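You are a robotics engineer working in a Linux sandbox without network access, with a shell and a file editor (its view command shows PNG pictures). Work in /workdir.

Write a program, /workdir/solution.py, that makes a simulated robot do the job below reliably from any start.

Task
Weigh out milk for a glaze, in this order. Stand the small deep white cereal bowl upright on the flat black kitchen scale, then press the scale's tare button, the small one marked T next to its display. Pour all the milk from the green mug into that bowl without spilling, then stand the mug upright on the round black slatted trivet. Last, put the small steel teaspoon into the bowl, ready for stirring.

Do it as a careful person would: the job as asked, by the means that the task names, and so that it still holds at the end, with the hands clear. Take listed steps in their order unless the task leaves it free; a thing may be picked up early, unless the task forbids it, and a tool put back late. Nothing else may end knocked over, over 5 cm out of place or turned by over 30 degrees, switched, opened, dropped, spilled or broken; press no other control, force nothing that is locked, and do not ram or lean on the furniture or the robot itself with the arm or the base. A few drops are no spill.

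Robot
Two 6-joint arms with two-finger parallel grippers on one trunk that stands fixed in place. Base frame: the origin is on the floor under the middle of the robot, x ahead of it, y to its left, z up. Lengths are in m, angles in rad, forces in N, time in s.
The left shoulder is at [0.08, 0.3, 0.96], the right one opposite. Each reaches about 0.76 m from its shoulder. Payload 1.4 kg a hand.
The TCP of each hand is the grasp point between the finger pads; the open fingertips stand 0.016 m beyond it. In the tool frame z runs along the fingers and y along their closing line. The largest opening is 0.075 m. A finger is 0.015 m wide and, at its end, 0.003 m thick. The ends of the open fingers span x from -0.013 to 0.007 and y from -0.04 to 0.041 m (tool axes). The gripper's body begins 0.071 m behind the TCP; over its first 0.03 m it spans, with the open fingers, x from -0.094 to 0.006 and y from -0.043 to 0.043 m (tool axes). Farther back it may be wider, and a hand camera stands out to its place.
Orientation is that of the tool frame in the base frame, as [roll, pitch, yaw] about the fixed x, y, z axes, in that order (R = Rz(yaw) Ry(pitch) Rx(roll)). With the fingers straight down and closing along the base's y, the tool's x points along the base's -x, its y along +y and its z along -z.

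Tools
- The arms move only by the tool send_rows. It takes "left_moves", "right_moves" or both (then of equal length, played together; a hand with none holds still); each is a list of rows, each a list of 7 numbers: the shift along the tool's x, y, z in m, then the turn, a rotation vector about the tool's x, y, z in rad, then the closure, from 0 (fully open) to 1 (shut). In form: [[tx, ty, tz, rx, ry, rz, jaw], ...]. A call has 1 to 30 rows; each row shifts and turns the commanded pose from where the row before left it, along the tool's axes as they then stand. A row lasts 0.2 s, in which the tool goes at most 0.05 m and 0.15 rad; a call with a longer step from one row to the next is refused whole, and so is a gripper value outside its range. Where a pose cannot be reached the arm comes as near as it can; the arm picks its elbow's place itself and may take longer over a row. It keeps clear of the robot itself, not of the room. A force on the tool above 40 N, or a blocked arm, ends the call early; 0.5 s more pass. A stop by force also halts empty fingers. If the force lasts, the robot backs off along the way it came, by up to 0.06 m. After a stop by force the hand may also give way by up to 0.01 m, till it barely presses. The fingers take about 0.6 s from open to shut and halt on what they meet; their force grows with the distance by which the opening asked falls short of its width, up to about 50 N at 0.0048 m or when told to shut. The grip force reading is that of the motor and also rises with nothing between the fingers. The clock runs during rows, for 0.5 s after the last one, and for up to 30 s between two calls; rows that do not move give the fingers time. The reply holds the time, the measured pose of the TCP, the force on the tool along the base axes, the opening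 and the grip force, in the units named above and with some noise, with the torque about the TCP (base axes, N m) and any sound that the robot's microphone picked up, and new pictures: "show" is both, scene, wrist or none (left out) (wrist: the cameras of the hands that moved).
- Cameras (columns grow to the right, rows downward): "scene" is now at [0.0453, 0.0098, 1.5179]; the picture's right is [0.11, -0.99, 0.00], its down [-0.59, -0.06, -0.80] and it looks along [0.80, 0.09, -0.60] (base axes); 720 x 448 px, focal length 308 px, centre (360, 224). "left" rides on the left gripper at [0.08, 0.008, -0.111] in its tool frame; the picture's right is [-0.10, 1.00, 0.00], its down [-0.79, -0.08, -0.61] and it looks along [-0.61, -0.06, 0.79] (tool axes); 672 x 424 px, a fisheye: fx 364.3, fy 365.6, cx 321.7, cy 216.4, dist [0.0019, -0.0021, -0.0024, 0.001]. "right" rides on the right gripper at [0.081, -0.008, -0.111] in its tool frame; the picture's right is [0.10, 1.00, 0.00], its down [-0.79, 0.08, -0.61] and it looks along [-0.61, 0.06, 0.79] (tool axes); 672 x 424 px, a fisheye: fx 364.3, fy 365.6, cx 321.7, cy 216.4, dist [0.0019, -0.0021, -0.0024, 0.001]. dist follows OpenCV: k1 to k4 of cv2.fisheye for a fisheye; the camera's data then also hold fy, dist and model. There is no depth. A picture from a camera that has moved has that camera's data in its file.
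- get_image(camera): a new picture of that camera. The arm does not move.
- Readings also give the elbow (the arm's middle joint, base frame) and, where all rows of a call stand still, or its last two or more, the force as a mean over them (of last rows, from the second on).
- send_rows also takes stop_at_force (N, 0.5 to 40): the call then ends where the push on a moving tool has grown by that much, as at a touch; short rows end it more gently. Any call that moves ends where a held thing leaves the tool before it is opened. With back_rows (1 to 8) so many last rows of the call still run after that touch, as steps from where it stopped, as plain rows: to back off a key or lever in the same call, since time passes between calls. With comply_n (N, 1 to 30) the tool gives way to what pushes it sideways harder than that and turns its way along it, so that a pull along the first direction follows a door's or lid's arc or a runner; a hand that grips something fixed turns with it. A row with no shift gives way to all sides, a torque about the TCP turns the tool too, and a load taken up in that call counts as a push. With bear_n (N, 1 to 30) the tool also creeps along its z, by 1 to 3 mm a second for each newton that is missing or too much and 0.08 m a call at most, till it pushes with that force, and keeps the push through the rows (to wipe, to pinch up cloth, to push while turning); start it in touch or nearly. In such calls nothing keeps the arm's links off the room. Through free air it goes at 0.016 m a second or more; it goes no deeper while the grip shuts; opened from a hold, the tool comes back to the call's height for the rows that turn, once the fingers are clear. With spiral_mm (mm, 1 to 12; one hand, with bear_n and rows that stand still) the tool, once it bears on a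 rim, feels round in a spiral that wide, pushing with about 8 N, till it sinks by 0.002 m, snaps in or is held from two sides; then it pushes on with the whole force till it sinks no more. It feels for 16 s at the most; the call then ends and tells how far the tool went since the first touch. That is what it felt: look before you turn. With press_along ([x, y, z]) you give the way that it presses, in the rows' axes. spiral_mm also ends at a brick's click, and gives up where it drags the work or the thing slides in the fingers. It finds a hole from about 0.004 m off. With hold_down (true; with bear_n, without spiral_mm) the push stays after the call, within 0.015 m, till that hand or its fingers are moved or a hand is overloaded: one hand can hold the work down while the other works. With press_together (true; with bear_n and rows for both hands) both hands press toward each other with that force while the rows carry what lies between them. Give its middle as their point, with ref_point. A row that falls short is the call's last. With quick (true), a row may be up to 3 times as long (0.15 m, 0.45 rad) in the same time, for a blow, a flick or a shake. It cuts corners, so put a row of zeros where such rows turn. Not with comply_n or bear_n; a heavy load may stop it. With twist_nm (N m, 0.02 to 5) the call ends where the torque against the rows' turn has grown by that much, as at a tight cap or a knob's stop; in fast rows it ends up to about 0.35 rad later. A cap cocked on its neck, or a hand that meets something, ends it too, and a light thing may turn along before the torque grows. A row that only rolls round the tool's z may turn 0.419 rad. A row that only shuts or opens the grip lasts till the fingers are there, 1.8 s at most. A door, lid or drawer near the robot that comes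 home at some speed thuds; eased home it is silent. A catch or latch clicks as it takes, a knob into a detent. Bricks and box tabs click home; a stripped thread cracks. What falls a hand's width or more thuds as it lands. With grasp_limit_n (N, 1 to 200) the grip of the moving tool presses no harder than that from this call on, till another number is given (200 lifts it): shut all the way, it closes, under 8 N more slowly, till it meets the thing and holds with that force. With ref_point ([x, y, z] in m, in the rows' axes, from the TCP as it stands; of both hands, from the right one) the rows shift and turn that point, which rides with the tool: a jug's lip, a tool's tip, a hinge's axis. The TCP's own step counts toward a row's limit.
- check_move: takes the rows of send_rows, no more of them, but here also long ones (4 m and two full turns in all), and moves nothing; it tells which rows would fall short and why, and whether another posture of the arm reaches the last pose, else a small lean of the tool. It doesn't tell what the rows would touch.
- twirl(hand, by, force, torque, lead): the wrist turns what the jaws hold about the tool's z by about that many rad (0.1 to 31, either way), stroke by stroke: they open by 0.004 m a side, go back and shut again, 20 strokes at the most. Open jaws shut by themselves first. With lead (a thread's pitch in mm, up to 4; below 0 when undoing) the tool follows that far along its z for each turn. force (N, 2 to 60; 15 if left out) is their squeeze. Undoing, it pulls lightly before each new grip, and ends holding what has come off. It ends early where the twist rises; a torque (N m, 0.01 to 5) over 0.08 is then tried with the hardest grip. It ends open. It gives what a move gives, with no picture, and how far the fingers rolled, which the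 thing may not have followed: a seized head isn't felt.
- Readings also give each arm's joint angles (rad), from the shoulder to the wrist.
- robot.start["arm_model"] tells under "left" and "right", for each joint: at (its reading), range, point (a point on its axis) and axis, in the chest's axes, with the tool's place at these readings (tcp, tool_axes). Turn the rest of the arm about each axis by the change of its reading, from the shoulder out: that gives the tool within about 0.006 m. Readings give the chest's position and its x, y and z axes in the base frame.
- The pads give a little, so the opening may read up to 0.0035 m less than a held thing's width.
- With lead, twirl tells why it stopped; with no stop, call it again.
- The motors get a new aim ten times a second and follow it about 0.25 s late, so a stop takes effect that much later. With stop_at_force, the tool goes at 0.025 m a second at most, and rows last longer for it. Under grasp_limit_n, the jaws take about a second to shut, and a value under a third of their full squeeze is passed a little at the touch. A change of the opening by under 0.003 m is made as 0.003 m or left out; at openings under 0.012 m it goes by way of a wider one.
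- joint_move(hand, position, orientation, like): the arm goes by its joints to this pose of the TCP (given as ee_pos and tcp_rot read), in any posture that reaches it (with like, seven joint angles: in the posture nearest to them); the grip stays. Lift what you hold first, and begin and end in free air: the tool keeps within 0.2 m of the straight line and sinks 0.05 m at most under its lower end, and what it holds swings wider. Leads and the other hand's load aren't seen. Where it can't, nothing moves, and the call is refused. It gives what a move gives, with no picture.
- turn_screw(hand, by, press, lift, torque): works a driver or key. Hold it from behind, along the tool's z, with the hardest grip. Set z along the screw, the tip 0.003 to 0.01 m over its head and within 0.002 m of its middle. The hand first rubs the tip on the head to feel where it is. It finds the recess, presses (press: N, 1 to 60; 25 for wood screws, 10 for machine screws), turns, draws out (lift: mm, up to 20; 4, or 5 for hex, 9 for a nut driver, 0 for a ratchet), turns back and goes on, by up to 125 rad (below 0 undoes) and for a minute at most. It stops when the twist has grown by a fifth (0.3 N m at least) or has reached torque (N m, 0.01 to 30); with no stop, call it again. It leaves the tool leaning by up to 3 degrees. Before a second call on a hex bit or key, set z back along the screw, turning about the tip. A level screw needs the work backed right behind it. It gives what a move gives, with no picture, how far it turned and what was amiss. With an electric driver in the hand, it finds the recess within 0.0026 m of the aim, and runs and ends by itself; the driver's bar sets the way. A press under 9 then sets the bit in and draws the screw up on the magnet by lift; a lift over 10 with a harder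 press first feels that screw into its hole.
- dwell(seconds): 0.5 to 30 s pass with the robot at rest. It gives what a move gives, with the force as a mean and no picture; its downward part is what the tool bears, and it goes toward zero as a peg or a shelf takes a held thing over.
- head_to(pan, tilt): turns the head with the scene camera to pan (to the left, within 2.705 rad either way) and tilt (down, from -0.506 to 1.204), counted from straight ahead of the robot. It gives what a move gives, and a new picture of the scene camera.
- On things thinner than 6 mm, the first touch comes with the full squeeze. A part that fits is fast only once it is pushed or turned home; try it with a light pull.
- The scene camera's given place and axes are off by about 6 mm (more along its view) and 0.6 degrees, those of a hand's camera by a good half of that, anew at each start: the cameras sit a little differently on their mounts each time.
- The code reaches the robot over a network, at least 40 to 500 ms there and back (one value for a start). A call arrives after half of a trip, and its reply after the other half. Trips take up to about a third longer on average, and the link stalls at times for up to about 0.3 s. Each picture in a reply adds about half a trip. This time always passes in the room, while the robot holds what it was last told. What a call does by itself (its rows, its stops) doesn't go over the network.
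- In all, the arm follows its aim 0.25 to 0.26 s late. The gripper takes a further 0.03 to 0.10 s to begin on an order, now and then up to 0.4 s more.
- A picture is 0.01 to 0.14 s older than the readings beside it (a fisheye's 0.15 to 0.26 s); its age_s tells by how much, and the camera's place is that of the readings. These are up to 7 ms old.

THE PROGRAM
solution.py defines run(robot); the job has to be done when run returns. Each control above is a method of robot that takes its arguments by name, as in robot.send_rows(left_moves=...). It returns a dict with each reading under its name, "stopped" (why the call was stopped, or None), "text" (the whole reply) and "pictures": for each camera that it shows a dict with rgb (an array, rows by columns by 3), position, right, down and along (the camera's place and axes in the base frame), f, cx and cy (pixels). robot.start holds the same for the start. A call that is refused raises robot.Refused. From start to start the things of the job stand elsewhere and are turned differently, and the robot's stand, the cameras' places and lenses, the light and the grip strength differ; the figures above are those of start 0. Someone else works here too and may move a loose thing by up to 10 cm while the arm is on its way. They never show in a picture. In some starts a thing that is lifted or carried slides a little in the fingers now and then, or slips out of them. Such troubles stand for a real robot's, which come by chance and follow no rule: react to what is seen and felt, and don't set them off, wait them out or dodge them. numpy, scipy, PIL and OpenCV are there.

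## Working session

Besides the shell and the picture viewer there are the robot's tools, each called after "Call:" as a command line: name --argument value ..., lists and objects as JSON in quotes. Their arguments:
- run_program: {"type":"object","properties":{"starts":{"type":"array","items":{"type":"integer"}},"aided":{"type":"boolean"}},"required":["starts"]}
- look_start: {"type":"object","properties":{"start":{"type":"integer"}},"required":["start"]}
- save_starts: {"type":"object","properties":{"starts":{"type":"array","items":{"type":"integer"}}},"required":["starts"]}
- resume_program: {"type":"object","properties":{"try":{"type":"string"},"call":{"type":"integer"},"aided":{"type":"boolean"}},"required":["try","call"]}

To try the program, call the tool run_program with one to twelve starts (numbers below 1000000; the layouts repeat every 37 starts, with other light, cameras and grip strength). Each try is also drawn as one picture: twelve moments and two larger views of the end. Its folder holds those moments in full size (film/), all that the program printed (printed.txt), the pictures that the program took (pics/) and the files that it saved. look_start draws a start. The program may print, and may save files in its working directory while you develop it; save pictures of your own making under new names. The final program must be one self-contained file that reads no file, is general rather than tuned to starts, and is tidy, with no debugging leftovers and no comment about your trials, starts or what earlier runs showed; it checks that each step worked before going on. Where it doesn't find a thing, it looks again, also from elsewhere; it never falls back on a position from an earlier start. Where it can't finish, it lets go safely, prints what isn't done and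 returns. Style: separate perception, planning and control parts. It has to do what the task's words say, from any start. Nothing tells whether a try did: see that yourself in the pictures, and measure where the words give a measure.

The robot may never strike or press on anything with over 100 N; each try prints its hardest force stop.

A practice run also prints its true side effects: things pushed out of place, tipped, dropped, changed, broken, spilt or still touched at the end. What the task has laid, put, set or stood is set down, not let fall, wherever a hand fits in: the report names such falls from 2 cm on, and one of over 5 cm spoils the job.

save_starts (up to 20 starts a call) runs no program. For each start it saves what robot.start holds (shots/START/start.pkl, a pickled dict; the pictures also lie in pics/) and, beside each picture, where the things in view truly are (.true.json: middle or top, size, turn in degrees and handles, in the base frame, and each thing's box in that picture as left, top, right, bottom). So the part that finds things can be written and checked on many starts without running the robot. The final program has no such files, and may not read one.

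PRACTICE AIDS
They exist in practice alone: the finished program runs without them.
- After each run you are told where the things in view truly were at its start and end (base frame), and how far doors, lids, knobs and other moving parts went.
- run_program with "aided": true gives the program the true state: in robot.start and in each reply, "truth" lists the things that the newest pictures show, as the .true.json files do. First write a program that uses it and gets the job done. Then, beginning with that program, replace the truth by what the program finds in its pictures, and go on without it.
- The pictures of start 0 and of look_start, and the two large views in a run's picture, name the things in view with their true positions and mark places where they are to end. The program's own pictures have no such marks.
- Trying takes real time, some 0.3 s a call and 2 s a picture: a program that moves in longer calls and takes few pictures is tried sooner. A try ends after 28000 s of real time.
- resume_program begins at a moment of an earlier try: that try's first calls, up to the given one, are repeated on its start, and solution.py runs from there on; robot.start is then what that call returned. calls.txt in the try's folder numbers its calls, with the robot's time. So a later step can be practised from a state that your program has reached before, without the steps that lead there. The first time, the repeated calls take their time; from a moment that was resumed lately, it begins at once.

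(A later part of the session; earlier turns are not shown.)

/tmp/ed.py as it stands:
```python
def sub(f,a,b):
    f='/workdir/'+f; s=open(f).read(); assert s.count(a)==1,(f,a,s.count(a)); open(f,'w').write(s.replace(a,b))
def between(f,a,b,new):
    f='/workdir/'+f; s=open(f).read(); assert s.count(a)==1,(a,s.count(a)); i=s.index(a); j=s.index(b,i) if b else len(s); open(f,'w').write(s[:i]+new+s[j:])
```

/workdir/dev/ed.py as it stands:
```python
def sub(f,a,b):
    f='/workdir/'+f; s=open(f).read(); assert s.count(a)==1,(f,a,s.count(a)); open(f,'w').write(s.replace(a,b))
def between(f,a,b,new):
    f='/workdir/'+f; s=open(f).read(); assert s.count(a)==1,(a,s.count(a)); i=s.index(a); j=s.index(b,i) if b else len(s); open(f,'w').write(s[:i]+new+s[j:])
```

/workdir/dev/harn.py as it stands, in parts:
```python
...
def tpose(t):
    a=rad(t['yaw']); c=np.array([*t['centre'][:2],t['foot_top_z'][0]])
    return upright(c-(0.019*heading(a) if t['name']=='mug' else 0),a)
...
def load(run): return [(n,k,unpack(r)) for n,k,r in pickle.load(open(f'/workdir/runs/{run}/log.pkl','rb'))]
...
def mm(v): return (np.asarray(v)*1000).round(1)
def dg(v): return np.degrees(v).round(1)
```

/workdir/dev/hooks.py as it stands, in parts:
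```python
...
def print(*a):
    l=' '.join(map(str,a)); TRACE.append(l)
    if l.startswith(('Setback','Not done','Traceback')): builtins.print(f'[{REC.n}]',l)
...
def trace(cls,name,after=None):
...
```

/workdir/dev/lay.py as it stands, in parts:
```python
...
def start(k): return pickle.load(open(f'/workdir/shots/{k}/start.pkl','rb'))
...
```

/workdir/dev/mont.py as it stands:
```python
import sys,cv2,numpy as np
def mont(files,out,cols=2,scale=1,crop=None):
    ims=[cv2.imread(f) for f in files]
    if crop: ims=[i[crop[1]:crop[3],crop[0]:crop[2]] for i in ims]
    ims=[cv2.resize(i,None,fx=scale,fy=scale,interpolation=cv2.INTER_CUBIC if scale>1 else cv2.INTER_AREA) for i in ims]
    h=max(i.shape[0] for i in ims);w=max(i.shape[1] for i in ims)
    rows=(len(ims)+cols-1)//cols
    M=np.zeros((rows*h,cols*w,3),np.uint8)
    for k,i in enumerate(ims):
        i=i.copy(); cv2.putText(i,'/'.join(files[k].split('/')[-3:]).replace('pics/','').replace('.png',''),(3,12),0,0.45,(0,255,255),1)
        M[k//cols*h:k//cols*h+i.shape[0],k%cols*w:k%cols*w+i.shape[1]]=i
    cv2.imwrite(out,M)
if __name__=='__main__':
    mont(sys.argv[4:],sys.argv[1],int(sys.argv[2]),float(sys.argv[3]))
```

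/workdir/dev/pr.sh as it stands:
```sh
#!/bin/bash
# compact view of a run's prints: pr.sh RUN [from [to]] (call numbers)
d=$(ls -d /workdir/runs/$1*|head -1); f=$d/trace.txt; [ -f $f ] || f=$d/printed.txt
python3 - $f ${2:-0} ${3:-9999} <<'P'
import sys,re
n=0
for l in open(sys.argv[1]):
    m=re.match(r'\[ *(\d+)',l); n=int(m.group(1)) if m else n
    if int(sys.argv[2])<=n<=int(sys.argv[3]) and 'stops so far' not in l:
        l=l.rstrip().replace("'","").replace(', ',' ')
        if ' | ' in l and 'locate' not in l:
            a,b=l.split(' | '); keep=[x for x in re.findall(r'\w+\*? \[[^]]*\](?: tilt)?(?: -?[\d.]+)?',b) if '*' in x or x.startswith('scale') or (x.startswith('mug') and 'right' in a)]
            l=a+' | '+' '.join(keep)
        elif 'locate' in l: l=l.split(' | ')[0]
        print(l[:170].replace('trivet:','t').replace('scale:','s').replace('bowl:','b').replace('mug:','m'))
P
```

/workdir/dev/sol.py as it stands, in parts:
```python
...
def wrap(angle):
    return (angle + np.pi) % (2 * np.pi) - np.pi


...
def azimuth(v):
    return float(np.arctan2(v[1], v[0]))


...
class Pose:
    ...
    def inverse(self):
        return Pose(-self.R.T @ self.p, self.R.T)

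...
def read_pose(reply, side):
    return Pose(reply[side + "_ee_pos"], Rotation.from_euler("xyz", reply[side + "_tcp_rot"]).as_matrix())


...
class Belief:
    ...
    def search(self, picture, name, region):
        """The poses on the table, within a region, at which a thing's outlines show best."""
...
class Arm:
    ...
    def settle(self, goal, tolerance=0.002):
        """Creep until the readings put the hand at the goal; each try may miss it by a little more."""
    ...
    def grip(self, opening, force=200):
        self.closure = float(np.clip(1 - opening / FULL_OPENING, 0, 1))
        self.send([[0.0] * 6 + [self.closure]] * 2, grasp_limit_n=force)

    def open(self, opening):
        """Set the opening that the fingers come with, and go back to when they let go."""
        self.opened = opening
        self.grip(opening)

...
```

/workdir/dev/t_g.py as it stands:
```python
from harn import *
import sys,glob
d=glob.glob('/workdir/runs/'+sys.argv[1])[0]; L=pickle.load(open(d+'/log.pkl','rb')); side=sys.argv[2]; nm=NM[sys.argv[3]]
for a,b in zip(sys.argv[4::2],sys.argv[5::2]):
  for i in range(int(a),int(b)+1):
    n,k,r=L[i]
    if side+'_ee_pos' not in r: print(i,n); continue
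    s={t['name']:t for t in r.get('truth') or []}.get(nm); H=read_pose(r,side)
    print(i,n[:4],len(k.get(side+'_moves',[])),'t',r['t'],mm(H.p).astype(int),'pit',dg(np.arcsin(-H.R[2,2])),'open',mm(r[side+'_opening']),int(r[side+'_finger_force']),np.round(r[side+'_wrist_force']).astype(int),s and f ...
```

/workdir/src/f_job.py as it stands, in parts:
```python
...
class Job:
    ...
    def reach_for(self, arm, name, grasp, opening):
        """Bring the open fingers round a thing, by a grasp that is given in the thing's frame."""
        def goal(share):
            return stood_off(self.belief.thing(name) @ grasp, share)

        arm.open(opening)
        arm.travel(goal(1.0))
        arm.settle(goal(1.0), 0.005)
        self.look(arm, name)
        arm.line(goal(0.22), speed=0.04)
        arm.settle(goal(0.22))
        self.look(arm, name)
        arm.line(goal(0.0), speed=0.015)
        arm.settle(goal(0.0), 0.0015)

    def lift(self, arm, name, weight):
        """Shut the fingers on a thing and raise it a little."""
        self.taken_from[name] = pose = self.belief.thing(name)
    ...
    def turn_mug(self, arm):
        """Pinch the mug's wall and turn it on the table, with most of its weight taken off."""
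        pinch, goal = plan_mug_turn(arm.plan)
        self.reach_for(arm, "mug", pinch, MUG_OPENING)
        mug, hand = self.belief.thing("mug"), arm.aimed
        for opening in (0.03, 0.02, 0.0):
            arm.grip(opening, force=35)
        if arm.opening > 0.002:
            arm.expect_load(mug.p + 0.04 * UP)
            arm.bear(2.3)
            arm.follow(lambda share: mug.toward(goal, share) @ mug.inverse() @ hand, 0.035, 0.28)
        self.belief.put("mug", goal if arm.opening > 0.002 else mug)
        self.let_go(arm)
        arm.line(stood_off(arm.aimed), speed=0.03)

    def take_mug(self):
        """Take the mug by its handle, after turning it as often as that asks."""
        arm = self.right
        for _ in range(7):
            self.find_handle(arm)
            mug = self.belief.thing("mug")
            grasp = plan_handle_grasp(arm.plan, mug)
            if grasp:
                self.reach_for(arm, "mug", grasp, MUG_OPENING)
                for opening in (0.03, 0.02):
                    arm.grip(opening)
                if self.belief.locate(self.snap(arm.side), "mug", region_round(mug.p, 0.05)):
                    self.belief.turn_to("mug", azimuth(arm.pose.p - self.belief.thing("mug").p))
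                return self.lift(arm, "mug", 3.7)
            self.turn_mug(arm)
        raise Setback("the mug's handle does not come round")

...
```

```bash
cd /workdir; dev/pr.sh 045_start48 8 34; cd dev; export OMP_NUM_THREADS=1; python t_g.py 045_start48 left bowl 14 26 | grep -v get_; cd ..; dev/pr.sh 045_start49 116 142;  dev/pr.sh 045_start54 119 142
```

```text
[ 10    18]  left {s 1.0 b 1.0} hand [2.1 -1.5 0.9] 0.5 | scale [5.6 -2.6] -0.0
[ 10    18] plan_bowl_grasp pitch 55.5 (0.0s)
[ 10    18] reach_for left bowl [68.5 -9.1 57.7] 0.036
[ 14    25]  left {s 1.0 b 1.0 m 0.93} hand [-0.3 2.2 1.0] 0.4 | scale [5.1 -2.2] -0.1
[ 18    30]  left {s 1.0 b 0.94 m 0.92} hand [-0.2 -0.4 -1.2] 0.1 | scale [5.4 -2.5] -0.1
[ 21    34]  -> pitch 55.5 off [-0.7 -1.3 -1.1] 0.5
[ 21    34] lift left bowl 3.0
      #22> stopped in row 1 (left hand): the force on the tool passed its limit at 40 N (the readings are from after the stop); the commanded pose is now the measured one
Setback: send_rows was stopped: stopped in row 1 (left hand): the force on the tool passed its limit at 40 N (the readings are from after the stop); the commanded pose is
[ 22    35] recover
[ 23    36]  withdraw left
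[ 28    45]  withdraw right
[ 32    50]  survey
[ 33    52]   scene {s 0.89 t 0.95 b 0.44 m 0.83} | scale [5.0 -2.9] -0.2
[ 33    52]   locate bowl True [690.9 370.3 880.0] -149.7 0.95
[ 33    52] ===== stand_bowl
[ 33    52] survey scale trivet bowl mug spoon
[ 34    53]  scene {s 0.88 t 0.98 b 0.97 m 0.83} | scale [4.6 -3.5] -0.3
[ 34    53]  locate spoon True [516.8 311.9 880.0] -109.5 0.25
[ 34    53] view left scale 60
15 send 7 t 27.3 [608 346 944] pit 56.9 open 35.9 0 [1 0 2] [0.676, 0.373, 0.914] y-93.0 tilt 0 [0.88, 0.948]  
16 send 3 t 28.5 [608 347 943] pit 56.9 open 35.9 0 [-1  0 -1] [0.676, 0.373, 0.914] y-93.0 tilt 0 [0.88, 0.948]  
17 send 3 t 29.7 [609 344 949] pit 56.5 open 35.9 0 [-4 -1 -2] [0.676, 0.373, 0.914] y-93.0 tilt 0 [0.88, 0.948]  
19 send 5 t 31.5 [615 342 944] pit 56.1 open 35.9 0 [-9  0 -2] [0.676, 0.373, 0.914] y-93.0 tilt 0 [0.88, 0.948]  
20 send 3 t 32.7 [612 342 932] pit 57.1 open 35.9 0 [-5  0 -1] [0.676, 0.373, 0.914] y-93.0 tilt 0 [0.88, 0.948]  
21 send 3 t 33.9 [612 342 938] pit 57.2 open 35.9 0 [-11  -2  -4] [0.676, 0.373, 0.914] y-93.0 tilt 0 [0.88, 0.948]  
22 send 2 t 34.9 [614 343 943] pit 56.3 open 4.4 53 [4 0 1] [0.683, 0.374, 0.915] y-94.0 tilt 2 [0.878, 0.952]  stopped in row 1 (left hand): the force on the tool passed i
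23 send 2 t 36.0 [613 343 943] pit 56.7 open 35.5 0 [-2  0 -1] [0.684, 0.374, 0.914] y-94.0 tilt 0 [0.88, 0.948]  
24 send 10 t 38.6 [593 356 985] pit 57.3 open 35.5 0 [-1  0 -2] [0.684, 0.374, 0.914] y-94.0 tilt 0 [0.88, 0.948]  
25 send 14 t 42.0 [ 291  399 1060] pit 64.5 open 35.5 0 [3 0 2] [0.684, 0.374, 0.914] y-94.0 tilt 0 [0.88, 0.948]  
26 join 0 t 42.8 [ 291  399 1057] pit 64.1 open 35.5 0 [1 1 2] [0.684, 0.374, 0.914] y-94.0 tilt 0 [0.88, 0.948]  
[118   219]    right {t 0.62 m 0.79} hand [-0.8 0.3 -0.2] 0.3 | scale [-9.0 10.8] 1.2 mug [-6.3 9.9] -5.9
[118   219]   handle_yaw 161.0 max 15.6 at 158.0 (0.0s)
[118   219]   handle_yaw 161.0 max 15.6 at 158.0 (0.0s)
[118   219]  reach_for right mug [57.0 0.0 51.0] 0.045
[122   225]   right {m 0.98} hand [1.0 0.4 -0.4] 0.1 | scale [-8.9 10.8] 1.2 mug [-6.3 9.8] -1.0
[125   229]   right {m 0.81} hand [0.3 1.1 0.6] 0.1 | scale [-9.0 10.9] 1.2 mug [-6.5 9.8] -1.0
[127   232]   -> pitch 27.0 off [-0.8 0.9 1.3] 0.4
[130   234]  locate mug True [582.6 -138.3 880.0] 161.0 0.98
[130   234]  lift right mug 3.7
[131   236]   grip 0.0 -> 12.4
[132   239]   lag right [6.4 1.2 19.5] [-0.1 -1.4 -0.1 -2.7 0.8 -0.6] lead [-0.2 0.5 0.5 -0.8 -0.4 -0.4]
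[132   239]   true (28 0.875)
[132   239]   -> opening 13.8 weight 3.7
[132   239] ===== pour_milk
[133   239] right {m 0.98} hand [-0.0 0.0 -0.0] 0.0 | scale [-9.0 10.8] 1.2 mug* [-5.4 10.1 0.1] tilt 23.7
[134   239] scene {s 0.8 t 0.85 b 0.93} | scale [-9.0 10.9] 1.2 mug* [-5.3 10.2 0.1] tilt 23.7
Setback: the mug has slid too far in the fingers.
[134   239] recover
[134   239]  survey
[135   241]   scene {s 0.8 t 0.85 b 0.92} | scale [-9.0 11.1] 1.2 mug* [-5.2 9.9 -0.1] tilt 23.7
[135   241] ===== pour_milk
[135   241] set_down right mug f
[136   241]  right {m 0.98} hand [-0.0 -0.0 0.0] 0.0 | scale [-9.0 11.1] 1.2 mug* [-5.6 10.4 0.0] tilt 23.7
[136   241]  plan_set_down pitch 10.6 lean 10.0 slide 47.2 (0.0s)
[137   244]  lag right [-5.3 -2.1 -14.2] [-0.0 0.4 1.0 1.4 -0.5 -0.2] lead [0.1 -0.7 0.6 -0.6 0.0 -0.4]
[138   244]  right {m 0.96} hand [0.0 -0.0 0.0] 0.0 | scale [-9.0 11.1] 1.2 mug* [-6.4 11.7 0.9] tilt 12.3
[138   244]  plan_set_down pitch 10.4 lean 10.0 slide 47.0 (0.0s)
[142   252]  withdraw right
[120   225]    right {t 0.88 m 0.85} hand [0.3 -0.4 -0.1] 0.1 | scale [-3.2 0.6] 0.2 mug [-3.1 -1.5] -4.4
[120   225]   handle_yaw -110.5 max 16.3 at -110.0 (0.0s)
[120   225]   handle_yaw -110.5 max 16.3 at -110.0 (0.0s)
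[120   225]  reach_for right mug [57.0 0.0 51.0] 0.045
[124   233]   right {m 0.91} hand [0.1 0.2 0.2] 0.0 | scale [-3.2 0.6] 0.2 mug [-3.1 -1.5] 0.5
[126   236]   right {m 0.74} hand [0.3 -0.9 0.8] 0.1 | scale [-3.3 -0.1] 0.2 mug [-3.5 -2.1] 0.5
[130   241]   -> pitch 27.0 off [3.1 0.3 -0.4] 0.3
[133   244]  locate mug True [621.3 33.0 880.0] -110.5 0.88
[133   244]  lift right mug 3.7
[134   245]   grip 0.0 -> 12.0
[135   249]   true (15 0.876)
[135   249]   -> opening 13.8 weight 3.7
[135   249] ===== pour_milk
[136   249] right {m 0.96} hand [-0.0 -0.0 0.0] 0.0 | scale [-3.4 -0.1] 0.2 mug* [-2.9 0.0 1.6] tilt 11.8
[137   249] scene {m 0.77 s 0.78 b 0.95} | scale [-3.3 0.2] 0.2 mug* [-3.4 -1.2 1.7] tilt 13.7
Setback: the mug has slid too far in the fingers.
[137   249] recover
[137   249]  survey
[138   251]   scene {m 0.76 s 0.78 b 0.94} | scale [-3.3 0.3] 0.2 mug* [-3.4 -1.4 2.2] tilt 14.2
[138   251] ===== pour_milk
[138   251] set_down right mug f
[139   251]  right {m 0.95} hand [-0.0 -0.0 0.0] 0.0 | scale [-3.3 0.3] 0.2 mug* [-3.5 -1.3 1.8] tilt 11.7
[139   251]  plan_set_down pitch 20.3 lean 5.0 slide 32.6 (0.0s)
[141   253]  right {m 0.93} hand [-0.0 0.0 -0.0] 0.0 | scale [-3.3 0.3] 0.2 mug* [-2.7 -2.8 2.1] tilt 5.7
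[141   253]  plan_set_down pitch 20.3 lean 5.0 slide 33.0 (0.0s)
```

```bash
cd /workdir/dev; export OMP_NUM_THREADS=1; python t_g.py 045_start49 right mug 126 133 | grep -v get_; python t_g.py 045_start54 right mug 129 136 | grep -v get_; cat > t_mugs.py <<'P'
from harn import *
import sys,glob,re,os
for d in sorted(glob.glob('/workdir/runs/*')):
    if not any(os.path.basename(d).startswith(a) for a in sys.argv[1:]) or not os.path.exists(d+'/trace.txt'): continue
    txt=open(d+'/trace.txt').read(); ns=[int(x) for x in re.findall(r'\[ *(\d+) +\d+\] +lift right mug',txt)]
    if not ns: continue
    L=pickle.load(open(d+'/log.pkl','rb')); off=int(re.search(r'\[ *(\d+)',txt).group(1))
    for n in ns:
        o=[]
        for i in (n-1,n+1,n+2):
            nm,k,r=L[i-off]; s={t['name']:t for t in r.get('truth') or []}.get('mug')
            if 'right_ee_pos' not in r or not s: o.append('?'); continue
            H=read_pose(r,'right')
            if i==n-1: P=tpose(s); rel=P.inverse()@H; o.append(f"rel {mm(rel.p)} pit {dg(np.arcsin(-rel.R[2,2]))} dyaw {dg(wrap(azimuth(rel.R[:,2])-np.pi))} roll {dg(np.arcsin(rel.R[2,1]))}")
            else: o.append(f"{mm(r['right_opening'])} {int(r['right_finger_force'])}N tilt {s['tilt']} z {s['foot_top_z'][0]}")
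        off_=re.findall(r'-> (pitch [\d.]+ off \[[^]]*\])',txt[:re.search(r'\[ *%d +\d+\] +lift right mug'%n,txt).start()])
        sl=re.findall(r'slide ([\d.]+)',txt[re.search(r'\[ *%d +\d+\] +lift right mug'%n,txt).start():])
        print(os.path.basename(d),n,off_[-1] if off_ else '',' | '.join(o[1:]),'slide',sl[:1])
P
python t_mugs.py 033 036 043 045; cd ..; python dev/mont.py /tmp/m.png 3 0.65 runs/045_start49/ov_1{25,30,33}.jpg runs/045_start54/ov_1{26,33,36}.jpg runs/045_start48/ov_0{14,18}.jpg
```

```text
126 send 5 t 230.8 [ 532 -131  931] pit 26.9 open 45.2 0 [-1  1  2] [0.566, -0.143, 0.927] y162.0 tilt 0 [0.88, 0.975]  
127 send 3 t 232.2 [ 535 -129  935] pit 26.3 open 45.2 0 [-5 -4  0] [0.566, -0.143, 0.927] y162.0 tilt 0 [0.88, 0.975]  
128 send 2 t 233.4 [ 536 -129  936] pit 26.2 open 30.2 0 [-3 -1  0] [0.571, -0.142, 0.927] y160.0 tilt 0 [0.88, 0.975]  
129 send 2 t 234.5 [ 536 -129  936] pit 26.2 open 20.2 0 [-3 -1  0] [0.571, -0.142, 0.927] y160.0 tilt 0 [0.88, 0.975]  
131 send 2 t 236.1 [ 536 -129  936] pit 26.3 open 12.4 60 [-3 -1  0] [0.571, -0.142, 0.928] y161.0 tilt 0 [0.88, 0.975]  
132 send 13 t 239.4 [ 540 -128  990] pit 23.5 open 13.8 59 [0 1 2] [0.569, -0.139, 0.945] y161.0 tilt 28 [0.875, 1.016]  
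129 send 3 t 240.0 [604 -16 935] pit 26.0 open 45.3 0 [7 2 0] [0.618, 0.012, 0.927] y-111.0 tilt 0 [0.88, 0.975]  
130 send 3 t 241.3 [604 -18 937] pit 26.1 open 45.3 0 [ 0  0 -3] [0.618, 0.012, 0.927] y-111.0 tilt 0 [0.88, 0.975]  
131 send 2 t 242.5 [604 -16 938] pit 26.1 open 30.1 0 [ 3  0 -2] [0.618, 0.012, 0.927] y-111.0 tilt 0 [0.88, 0.975]  
132 send 2 t 243.8 [604 -17 938] pit 26.2 open 20.2 0 [-1 -1 -1] [0.618, 0.012, 0.927] y-111.0 tilt 0 [0.88, 0.975]  
134 send 2 t 245.3 [604 -17 938] pit 26.2 open 12.0 58 [2 1 0] [0.619, 0.012, 0.928] y-111.0 tilt 0 [0.88, 0.976]  
135 send 13 t 248.6 [606 -16 978] pit 25.3 open 13.8 58 [-10  -3  -6] [0.617, 0.011, 0.939] y-110.0 tilt 15 [0.876, 1.001]  
033_start14 114 pitch 27.0 off [2.1, -1.5, 0.3] 12.3 52N tilt 0 z 0.88 | 12.2 52N tilt 0 z 0.914 slide ['0.8']
033_start2 118 pitch 35.0 off [0.1, -0.3, -0.2] 12.3 51N tilt 1 z 0.88 | 12.3 52N tilt 2 z 0.904 slide ['5.1']
033_start30 97 pitch 27.0 off [1.1, 0.0, 0.7] 12.2 54N tilt 0 z 0.88 | 12.2 53N tilt 1 z 0.905 slide ['0.8']
033_start32 98 pitch 35.0 off [0.2, -0.1, 0.2] 12.5 49N tilt 2 z 0.879 | 12.5 50N tilt 2 z 0.91 slide ['5.0']
036_start1 93 pitch 35.0 off [0.8, -0.3, 1.5] 12.0 56N tilt 1 z 0.88 | 13.6 57N tilt 31 z 0.874 slide ['51.1']
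036_start1 126 pitch 27.0 off [0.9, -0.1, 0.1] 12.0 56N tilt 0 z 0.88 | 12.0 56N tilt 1 z 0.909 slide ['4.2']
036_start3 89 pitch 35.0 off [-0.1, -0.8, -1.1] 12.8 50N tilt 1 z 0.88 | 12.5 51N tilt 5 z 0.903 slide ['3.3']
036_start32 68 pitch 35.0 off [-1.1, -0.3, -0.3] 12.5 49N tilt 2 z 0.879 | 12.5 50N tilt 1 z 0.917 slide ['3.1']
043_start41 95 pitch 35.0 off [-0.8, -0.0, 1.4] 12.0 56N tilt 1 z 0.88 | 12.0 57N tilt 2 z 0.909 slide ['4.4']
043_start42 69 pitch 24.0 off [0.9, 0.1, 0.1] 12.7 55N tilt 0 z 0.88 | 12.7 55N tilt 1 z 0.905 slide ['1.4']
043_start43 94 pitch 35.0 off [0.8, -0.9, -0.6] 12.4 51N tilt 1 z 0.88 | 12.4 51N tilt 5 z 0.902 slide ['5.0']
043_start46 68 pitch 27.0 off [1.9, -0.6, 1.3] 12.2 59N tilt 0 z 0.88 | 12.2 58N tilt 1 z 0.909 slide ['2.7']
043_start73 112 pitch 27.0 off [0.5, 0.5, -0.9] 12.2 50N tilt 0 z 0.88 | 12.2 50N tilt 1 z 0.908 slide ['4.8']
045_start47 71 pitch 35.0 off [0.3, 1.3, -2.1] 12.4 50N tilt 1 z 0.88 | 12.4 50N tilt 1 z 0.907 slide ['2.7']
045_start48 123 pitch 27.0 off [0.9, 0.6, -0.4] 12.2 53N tilt 0 z 0.88 | 12.2 52N tilt 1 z 0.907 slide ['3.1']
045_start49 130 pitch 27.0 off [-0.8, 0.9, 1.3] 12.4 60N tilt 0 z 0.88 | 13.8 59N tilt 28 z 0.875 slide ['47.2']
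045_start49 166 pitch 27.0 off [-1.5, 0.7, 0.2] 12.3 60N tilt 0 z 0.88 | 12.3 60N tilt 0 z 0.913 slide ['1.5']
045_start50 96 pitch 27.0 off [0.0, -0.2, -1.3] 12.2 59N tilt 1 z 0.88 | 12.2 60N tilt 1 z 0.908 slide ['1.9']
045_start52 94 pitch 35.0 off [-0.7, 0.8, 0.3] 12.3 53N tilt 1 z 0.88 | 12.3 53N tilt 2 z 0.908 slide ['5.0']
045_start53 115 pitch 35.0 off [-0.1, -0.0, 0.1] 12.2 57N tilt 1 z 0.88 | 12.2 57N tilt 2 z 0.904 slide ['4.3']
045_start54 133 pitch 27.0 off [3.1, 0.3, -0.4] 12.0 58N tilt 0 z 0.88 | 13.8 58N tilt 15 z 0.876 slide ['32.6']
045_start54 165 pitch 27.0 off [0.3, -1.3, 0.1] 12.2 58N tilt 0 z 0.88 | 12.2 58N tilt 1 z 0.906 slide ['3.3']
045_start55 109 pitch 27.0 off [-0.2, 0.6, -1.3] 12.2 51N tilt 1 z 0.88 | 12.2 50N tilt 1 z 0.913 slide ['1.9']
```

View /tmp/m.png

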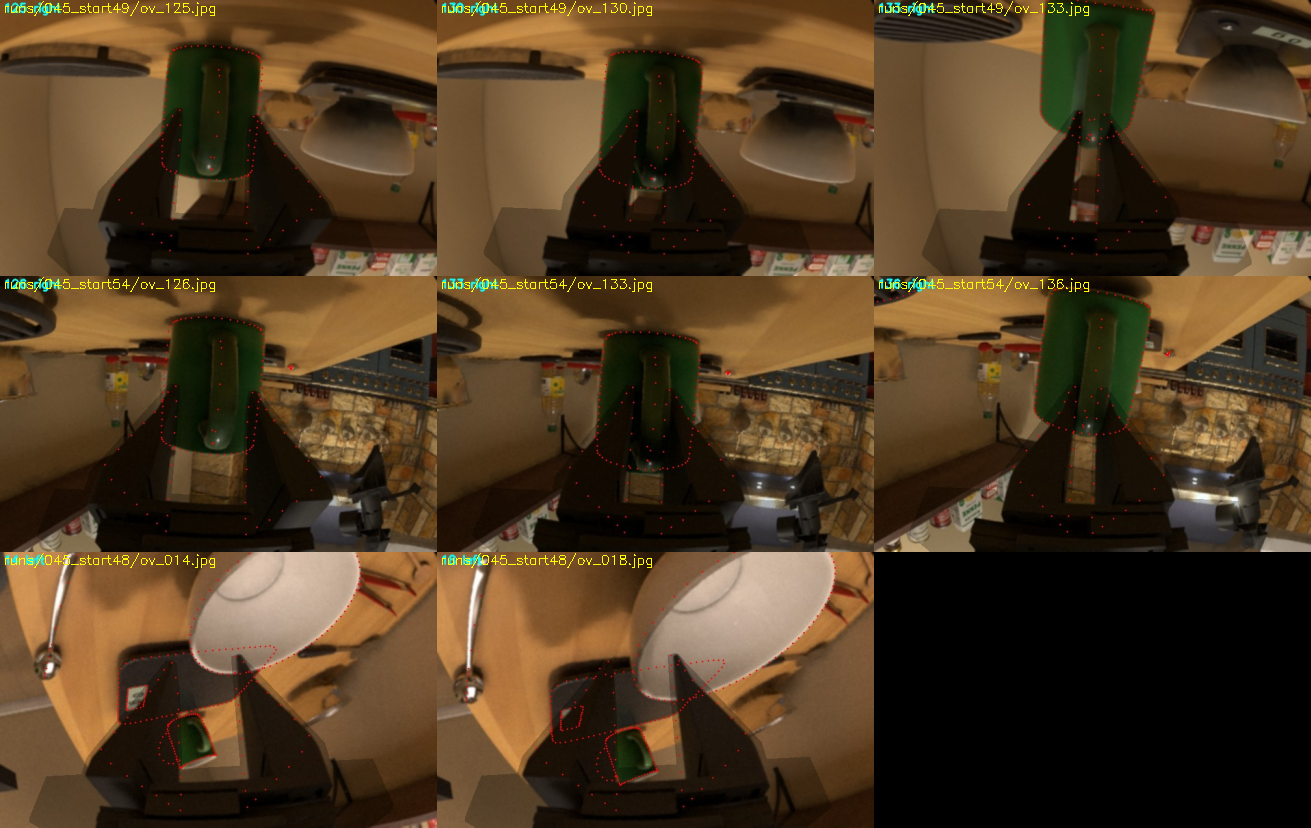

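```bash
cd /workdir/dev; python - <<'P'
from ed import *
f='src/f_job.py'
sub(f,'''        """Bring the open fingers round a thing, by a grasp that is given in the thing's frame."""''','''        """Bring the fingers round a thing, by a grasp that is given in the thing's frame, and half shut them."""''')
sub(f,'''        arm.settle(goal(0.0), 0.0015)
''','''        arm.settle(goal(0.0), 0.0015)
        for share in (0.67, 0.45):
            arm.grip(share * opening)
''')
sub(f,'''        for opening in (0.03, 0.02, 0.0):
            arm.grip(opening, force=35)
''','''        arm.grip(0.0, force=35)
''')
sub(f,'''                for opening in (0.03, 0.02):
                    arm.grip(opening)
''','')
P
cd ..; dev/build.sh "Job.TRIES=5"
```

```text
(no output)
```

Call:
run_program --starts '[57,58,59,60,61,62,63,64,65,66]' --aided true

```text
start 57: the program ran to its end; ended at 295 s after 176 calls; force stops 0; side effects: none; picture: runs/046_start57/film.png
truly, at the start (base frame, m): cereal bowl middle [0.659, 0.408, 0.914], turned -117.0 degrees; kitchen scale middle [0.68, 0.153, 0.889], turned -90.0 degrees; kitchen scale tare button middle [0.594, 0.098, 0.899], slid to -0.0 (shut 0.0, open 0.002); mug middle [0.697, 0.014, 0.927], turned -178.0 degrees; trivet middle [0.571, -0.224, 0.889], turned 119.0 degrees; teaspoon middle [0.503, 0.239, 0.887], turned -98.0 degrees
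truly, at the end (base frame, m): cereal bowl middle [0.676, 0.141, 0.932], turned -148.0 degrees; kitchen scale middle [0.68, 0.153, 0.889], turned -90.0 degrees; kitchen scale tare button middle [0.594, 0.098, 0.899], slid to -0.0 (shut 0.0, open 0.002); mug middle [0.554, -0.227, 0.945], turned -168.0 degrees; trivet middle [0.571, -0.224, 0.889], turned 119.0 degrees; teaspoon middle [0.707, 0.16, 0.947], turned -131.0 degrees
truly, parts that move: kitchen scale tare button slides from 0 (shut) to 2 (open) mm: -0 at the start, -0 to 1.6 on the way, -0 at the end; cutlery drawer slides from 0 (shut) to 400 (open) mm: 0 at the start, 0 to 0 on the way, 0 at the end
[114] Setback: the spoon is not where it was.
[138] Setback: the spoon is not in the fingers.
[176   295] cpu 14

start 58: the program ran to its end; ended at 322 s after 186 calls; force stops 0; side effects: none; picture: runs/046_start58/film.png
truly, at the start (base frame, m): cereal bowl middle [0.629, 0.447, 0.914], turned 102.0 degrees; kitchen scale middle [0.696, 0.147, 0.889], turned -98.0 degrees; kitchen scale tare button middle [0.603, 0.105, 0.899], slid to -0.0 (shut 0.0, open 0.002); mug middle [0.72, -0.014, 0.927], turned 5.0 degrees; trivet middle [0.69, -0.232, 0.889], turned 14.0 degrees; teaspoon middle [0.545, 0.207, 0.887], turned 89.0 degrees
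truly, at the end (base frame, m): cereal bowl middle [0.681, 0.128, 0.932], turned 72.0 degrees; kitchen scale middle [0.696, 0.147, 0.889], turned -98.0 degrees; kitchen scale tare button middle [0.603, 0.105, 0.899], slid to -0.0 (shut 0.0, open 0.002); mug middle [0.671, -0.238, 0.945], turned -161.0 degrees; trivet middle [0.69, -0.232, 0.889], turned 13.0 degrees; teaspoon middle [0.695, 0.094, 0.947], turned 104.0 degrees
truly, parts that move: kitchen scale tare button slides from 0 (shut) to 2 (open) mm: -0 at the start, -0 to 0.5 on the way, -0 at the end; cutlery drawer slides from 0 (shut) to 400 (open) mm: 0 at the start, 0 to 0 on the way, 0 at the end; utensil drawer slides from 0 (shut) to 400 (open) mm: 0 at the start, 0 to 0 on the way, 0 at the end
[186   322] cpu 17

start 59: the program ran to its end; ended at 285 s after 162 calls; force stops 0; side effects: none; picture: runs/046_start59/film.png
truly, at the start (base frame, m): cereal bowl middle [0.601, 0.35, 0.914], turned -114.0 degrees; kitchen scale middle [0.636, 0.05, 0.889], turned -90.0 degrees; kitchen scale tare button middle [0.55, -0.005, 0.899], slid to -0.0 (shut 0.0, open 0.002); mug middle [0.665, -0.116, 0.927], turned 11.0 degrees; trivet middle [0.63, -0.282, 0.889], turned -90.0 degrees; teaspoon middle [0.496, 0.13, 0.887], turned 90.0 degrees
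truly, at the end (base frame, m): cereal bowl middle [0.649, 0.043, 0.932], turned -149.0 degrees; kitchen scale middle [0.636, 0.05, 0.889], turned -90.0 degrees; kitchen scale tare button middle [0.55, -0.005, 0.899], slid to -0.0 (shut 0.0, open 0.002); mug middle [0.615, -0.273, 0.945], turned 170.0 degrees; trivet middle [0.63, -0.282, 0.889], turned -90.0 degrees; teaspoon middle [0.647, 0.009, 0.947], turned 79.0 degrees
truly, parts that move: kitchen scale tare button slides from 0 (shut) to 2 (open) mm: -0 at the start, -0 to 2 on the way, -0 at the end; cutlery drawer slides from 0 (shut) to 400 (open) mm: 0 at the start, 0 to 0 on the way, 0 at the end
[162   285] cpu 13

start 60: the program ran to its end; ended at 398 s after 239 calls; force stops 0; side effects: none; picture: runs/046_start60/film.png
truly, at the start (base frame, m): cereal bowl middle [0.637, 0.356, 0.914], turned 138.0 degrees; kitchen scale middle [0.68, 0.12, 0.889], turned -90.0 degrees; kitchen scale tare button middle [0.594, 0.065, 0.899], slid to -0.0 (shut 0.0, open 0.002); mug middle [0.673, -0.03, 0.927], turned 14.0 degrees; trivet middle [0.6, -0.21, 0.889], turned 0.0 degrees; teaspoon middle [0.504, 0.108, 0.887], turned 94.0 degrees
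truly, at the end (base frame, m): cereal bowl middle [0.683, 0.108, 0.932], turned 112.0 degrees; kitchen scale middle [0.68, 0.12, 0.889], turned -90.0 degrees; kitchen scale tare button middle [0.594, 0.065, 0.899], slid to -0.0 (shut 0.0, open 0.002); mug middle [0.579, -0.215, 0.945], turned -166.0 degrees; trivet middle [0.6, -0.21, 0.889], turned 0.0 degrees; teaspoon middle [0.692, 0.077, 0.946], turned 115.0 degrees
truly, parts that move: kitchen scale tare button slides from 0 (shut) to 2 (open) mm: -0 at the start, -0 to 1.3 on the way, -0 at the end; cutlery drawer slides from 0 (shut) to 400 (open) mm: 0 at the start, 0 to 0 on the way, 0 at the end
[108] Setback: the mug has slid too far in the fingers.
[141] Setback: the mug has slid too far in the fingers.
[239   398] cpu 18

start 61: the program ran to its end; ended at 274 s after 152 calls; force stops 0; side effects: none; picture: runs/046_start61/film.png
truly, at the start (base frame, m): cereal bowl middle [0.679, 0.285, 0.914], turned -95.0 degrees; kitchen scale middle [0.68, 0.027, 0.889], turned -90.0 degrees; kitchen scale tare button middle [0.594, -0.028, 0.899], slid to -0.0 (shut 0.0, open 0.002); mug middle [0.604, -0.142, 0.927], turned 174.0 degrees; trivet middle [0.679, -0.356, 0.889], turned 104.0 degrees; teaspoon middle [0.506, 0.116, 0.887], turned -75.0 degrees
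truly, at the end (base frame, m): cereal bowl middle [0.688, 0.025, 0.932], turned -121.0 degrees; kitchen scale middle [0.68, 0.027, 0.889], turned -90.0 degrees; kitchen scale tare button middle [0.594, -0.028, 0.899], slid to -0.0 (shut 0.0, open 0.002); mug middle [0.659, -0.356, 0.945], turned -172.0 degrees; trivet middle [0.679, -0.356, 0.889], turned 104.0 degrees; teaspoon middle [0.716, 0.04, 0.946], turned -141.0 degrees
truly, parts that move: kitchen scale tare button slides from 0 (shut) to 2 (open) mm: -0 at the start, -0 to 1.1 on the way, -0 at the end; cutlery drawer slides from 0 (shut) to 400 (open) mm: 0 at the start, 0 to 0 on the way, 0 at the end
[13] Setback: the bowl is not where it was.
[152   274] cpu 15

start 62: the program ran to its end; ended at 342 s after 194 calls; force stops 0; side effects: none; picture: runs/046_start62/film.png
truly, at the start (base frame, m): cereal bowl middle [0.701, 0.333, 0.914], turned -175.0 degrees; kitchen scale middle [0.68, 0.112, 0.889], turned -90.0 degrees; kitchen scale tare button middle [0.594, 0.057, 0.899], slid to -0.0 (shut 0.0, open 0.002); mug middle [0.581, -0.049, 0.927], turned 99.0 degrees; trivet middle [0.633, -0.225, 0.889], turned 88.0 degrees; teaspoon middle [0.529, 0.155, 0.887], turned -82.0 degrees; cutlery drawer middle [0.731, 0.149, 0.725], slid to 0.0 (shut 0.0, open 0.4)
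truly, at the end (base frame, m): cereal bowl middle [0.704, 0.11, 0.932], turned 171.0 degrees; kitchen scale middle [0.68, 0.112, 0.889], turned -90.0 degrees; kitchen scale tare button middle [0.594, 0.057, 0.899], slid to -0.0 (shut 0.0, open 0.002); mug middle [0.615, -0.231, 0.945], turned -161.0 degrees; trivet middle [0.633, -0.225, 0.889], turned 88.0 degrees; teaspoon middle [0.529, 0.155, 0.887], turned -82.0 degrees
truly, parts that move: kitchen scale tare button slides from 0 (shut) to 2 (open) mm: -0 at the start, -0 to 1.3 on the way, -0 at the end; cutlery drawer slides from 0 (shut) to 400 (open) mm: 0 at the start, 0 to 0 on the way, 0 at the end
[14] Setback: the bowl is not where it was.
[151] Setback: the spoon is not where it was.
[160] Setback: the spoon is not where it was.
[169] Setback: the spoon is not where it was.
[178] Setback: the spoon is not where it was.
[187] Setback: the spoon is not where it was.
[194] Not done: put the teaspoon into the bowl.
[194   342] cpu 16

start 63: the program ran to its end; ended at 288 s after 170 calls; force stops 0; side effects: none; picture: runs/046_start63/film.png
truly, at the start (base frame, m): cereal bowl middle [0.617, 0.379, 0.914], turned 78.0 degrees; kitchen scale middle [0.649, 0.1, 0.889], turned -90.0 degrees; kitchen scale tare button middle [0.563, 0.045, 0.899], slid to -0.0 (shut 0.0, open 0.002); mug middle [0.779, -0.142, 0.927], turned -84.0 degrees; trivet middle [0.556, -0.264, 0.889], turned 172.0 degrees; teaspoon middle [0.509, 0.18, 0.887], turned 90.0 degrees
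truly, at the end (base frame, m): cereal bowl middle [0.656, 0.099, 0.932], turned 52.0 degrees; kitchen scale middle [0.649, 0.1, 0.889], turned -90.0 degrees; kitchen scale tare button middle [0.563, 0.045, 0.899], slid to -0.0 (shut 0.0, open 0.002); mug middle [0.535, -0.262, 0.945], turned 175.0 degrees; trivet middle [0.556, -0.264, 0.889], turned 172.0 degrees; teaspoon middle [0.663, 0.065, 0.947], turned 100.0 degrees
truly, parts that move: kitchen scale tare button slides from 0 (shut) to 2 (open) mm: -0 at the start, -0 to 1.1 on the way, -0 at the end; cutlery drawer slides from 0 (shut) to 400 (open) mm: 0 at the start, 0 to 0 on the way, 0 at the end
[170   288] cpu 13

start 64: the program ran to its end; ended at 325 s after 182 calls; force stops 0; side effects: none; picture: runs/046_start64/film.png
truly, at the start (base frame, m): cereal bowl middle [0.619, 0.382, 0.914], turned -33.0 degrees; kitchen scale middle [0.66, 0.128, 0.889], turned -99.0 degrees; kitchen scale tare button middle [0.567, 0.087, 0.899], slid to -0.0 (shut 0.0, open 0.002); mug middle [0.706, -0.06, 0.927], turned 175.0 degrees; trivet middle [0.606, -0.243, 0.889], turned 17.0 degrees; teaspoon middle [0.493, 0.18, 0.887], turned 90.0 degrees
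truly, at the end (base frame, m): cereal bowl middle [0.669, 0.125, 0.932], turned -64.0 degrees; kitchen scale middle [0.66, 0.128, 0.889], turned -99.0 degrees; kitchen scale tare button middle [0.567, 0.087, 0.899], slid to -0.0 (shut 0.0, open 0.002); mug middle [0.585, -0.24, 0.945], turned -177.0 degrees; trivet middle [0.606, -0.243, 0.889], turned 16.0 degrees; teaspoon middle [0.673, 0.088, 0.947], turned 88.0 degrees
truly, parts that move: kitchen scale tare button slides from 0 (shut) to 2 (open) mm: -0 at the start, -0 to 0.9 on the way, -0 at the end; cutlery drawer slides from 0 (shut) to 400 (open) mm: 0 at the start, 0 to 0 on the way, 0 at the end; utensil drawer slides from 0 (shut) to 400 (open) mm: 0 at the start, 0 to 0 on the way, 0 at the end
[13] Setback: the bowl is not where it was.
[139] Setback: send_rows was stopped: stopped in row 7 (left hand): the held thing left the tool; the commanded pose is now the measured one.
[182   325] cpu 16

start 65: the program ran to its end; ended at 275 s after 143 calls; force stops 0; side effects: none; picture: runs/046_start65/film.png
truly, at the start (base frame, m): cereal bowl middle [0.633, 0.361, 0.914], turned 32.0 degrees; kitchen scale middle [0.699, 0.082, 0.889], turned -86.0 degrees; kitchen scale tare button middle [0.617, 0.021, 0.899], slid to -0.0 (shut 0.0, open 0.002); mug middle [0.531, -0.083, 0.927], turned 165.0 degrees; trivet middle [0.572, -0.266, 0.889], turned -69.0 degrees; teaspoon middle [0.551, 0.139, 0.887], turned 93.0 degrees
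truly, at the end (base frame, m): cereal bowl middle [0.703, 0.072, 0.932], turned -5.0 degrees; kitchen scale middle [0.699, 0.082, 0.889], turned -86.0 degrees; kitchen scale tare button middle [0.617, 0.021, 0.899], slid to -0.0 (shut 0.0, open 0.002); mug middle [0.554, -0.266, 0.945], turned -171.0 degrees; trivet middle [0.572, -0.266, 0.889], turned -69.0 degrees; teaspoon middle [0.704, 0.042, 0.945], turned 96.0 degrees
truly, parts that move: kitchen scale tare button slides from 0 (shut) to 2 (open) mm: -0 at the start, -0 to -0 on the way, -0 at the end; cutlery drawer slides from 0 (shut) to 400 (open) mm: 0 at the start, 0 to 0 on the way, 0 at the end
[143   274] cpu 15

start 66: the program ran to its end; ended at 310 s after 142 calls; force stops 0; side effects: none; picture: runs/046_start66/film.png
truly, at the start (base frame, m): cereal bowl middle [0.672, 0.383, 0.914], turned -164.0 degrees; kitchen scale middle [0.699, 0.143, 0.889], turned -89.0 degrees; kitchen scale tare button middle [0.614, 0.086, 0.899], slid to -0.0 (shut 0.0, open 0.002); mug middle [0.715, -0.06, 0.927], turned -176.0 degrees; trivet middle [0.684, -0.252, 0.889], turned -101.0 degrees; teaspoon middle [0.552, 0.18, 0.887], turned 90.0 degrees
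truly, at the end (base frame, m): cereal bowl middle [0.682, 0.124, 0.932], turned 170.0 degrees; kitchen scale middle [0.699, 0.143, 0.889], turned -89.0 degrees; kitchen scale tare button middle [0.614, 0.086, 0.899], slid to -0.0 (shut 0.0, open 0.002); mug middle [0.665, -0.26, 0.945], turned -163.0 degrees; trivet middle [0.684, -0.252, 0.889], turned -101.0 degrees; teaspoon middle [0.692, 0.093, 0.946], turned 112.0 degrees
truly, parts that move: kitchen scale tare button slides from 0 (shut) to 2 (open) mm: -0 at the start, -0 to 1.6 on the way, -0 at the end; cutlery drawer slides from 0 (shut) to 400 (open) mm: 0 at the start, 0 to 0 on the way, 0 at the end
[142   309] cpu 11
```

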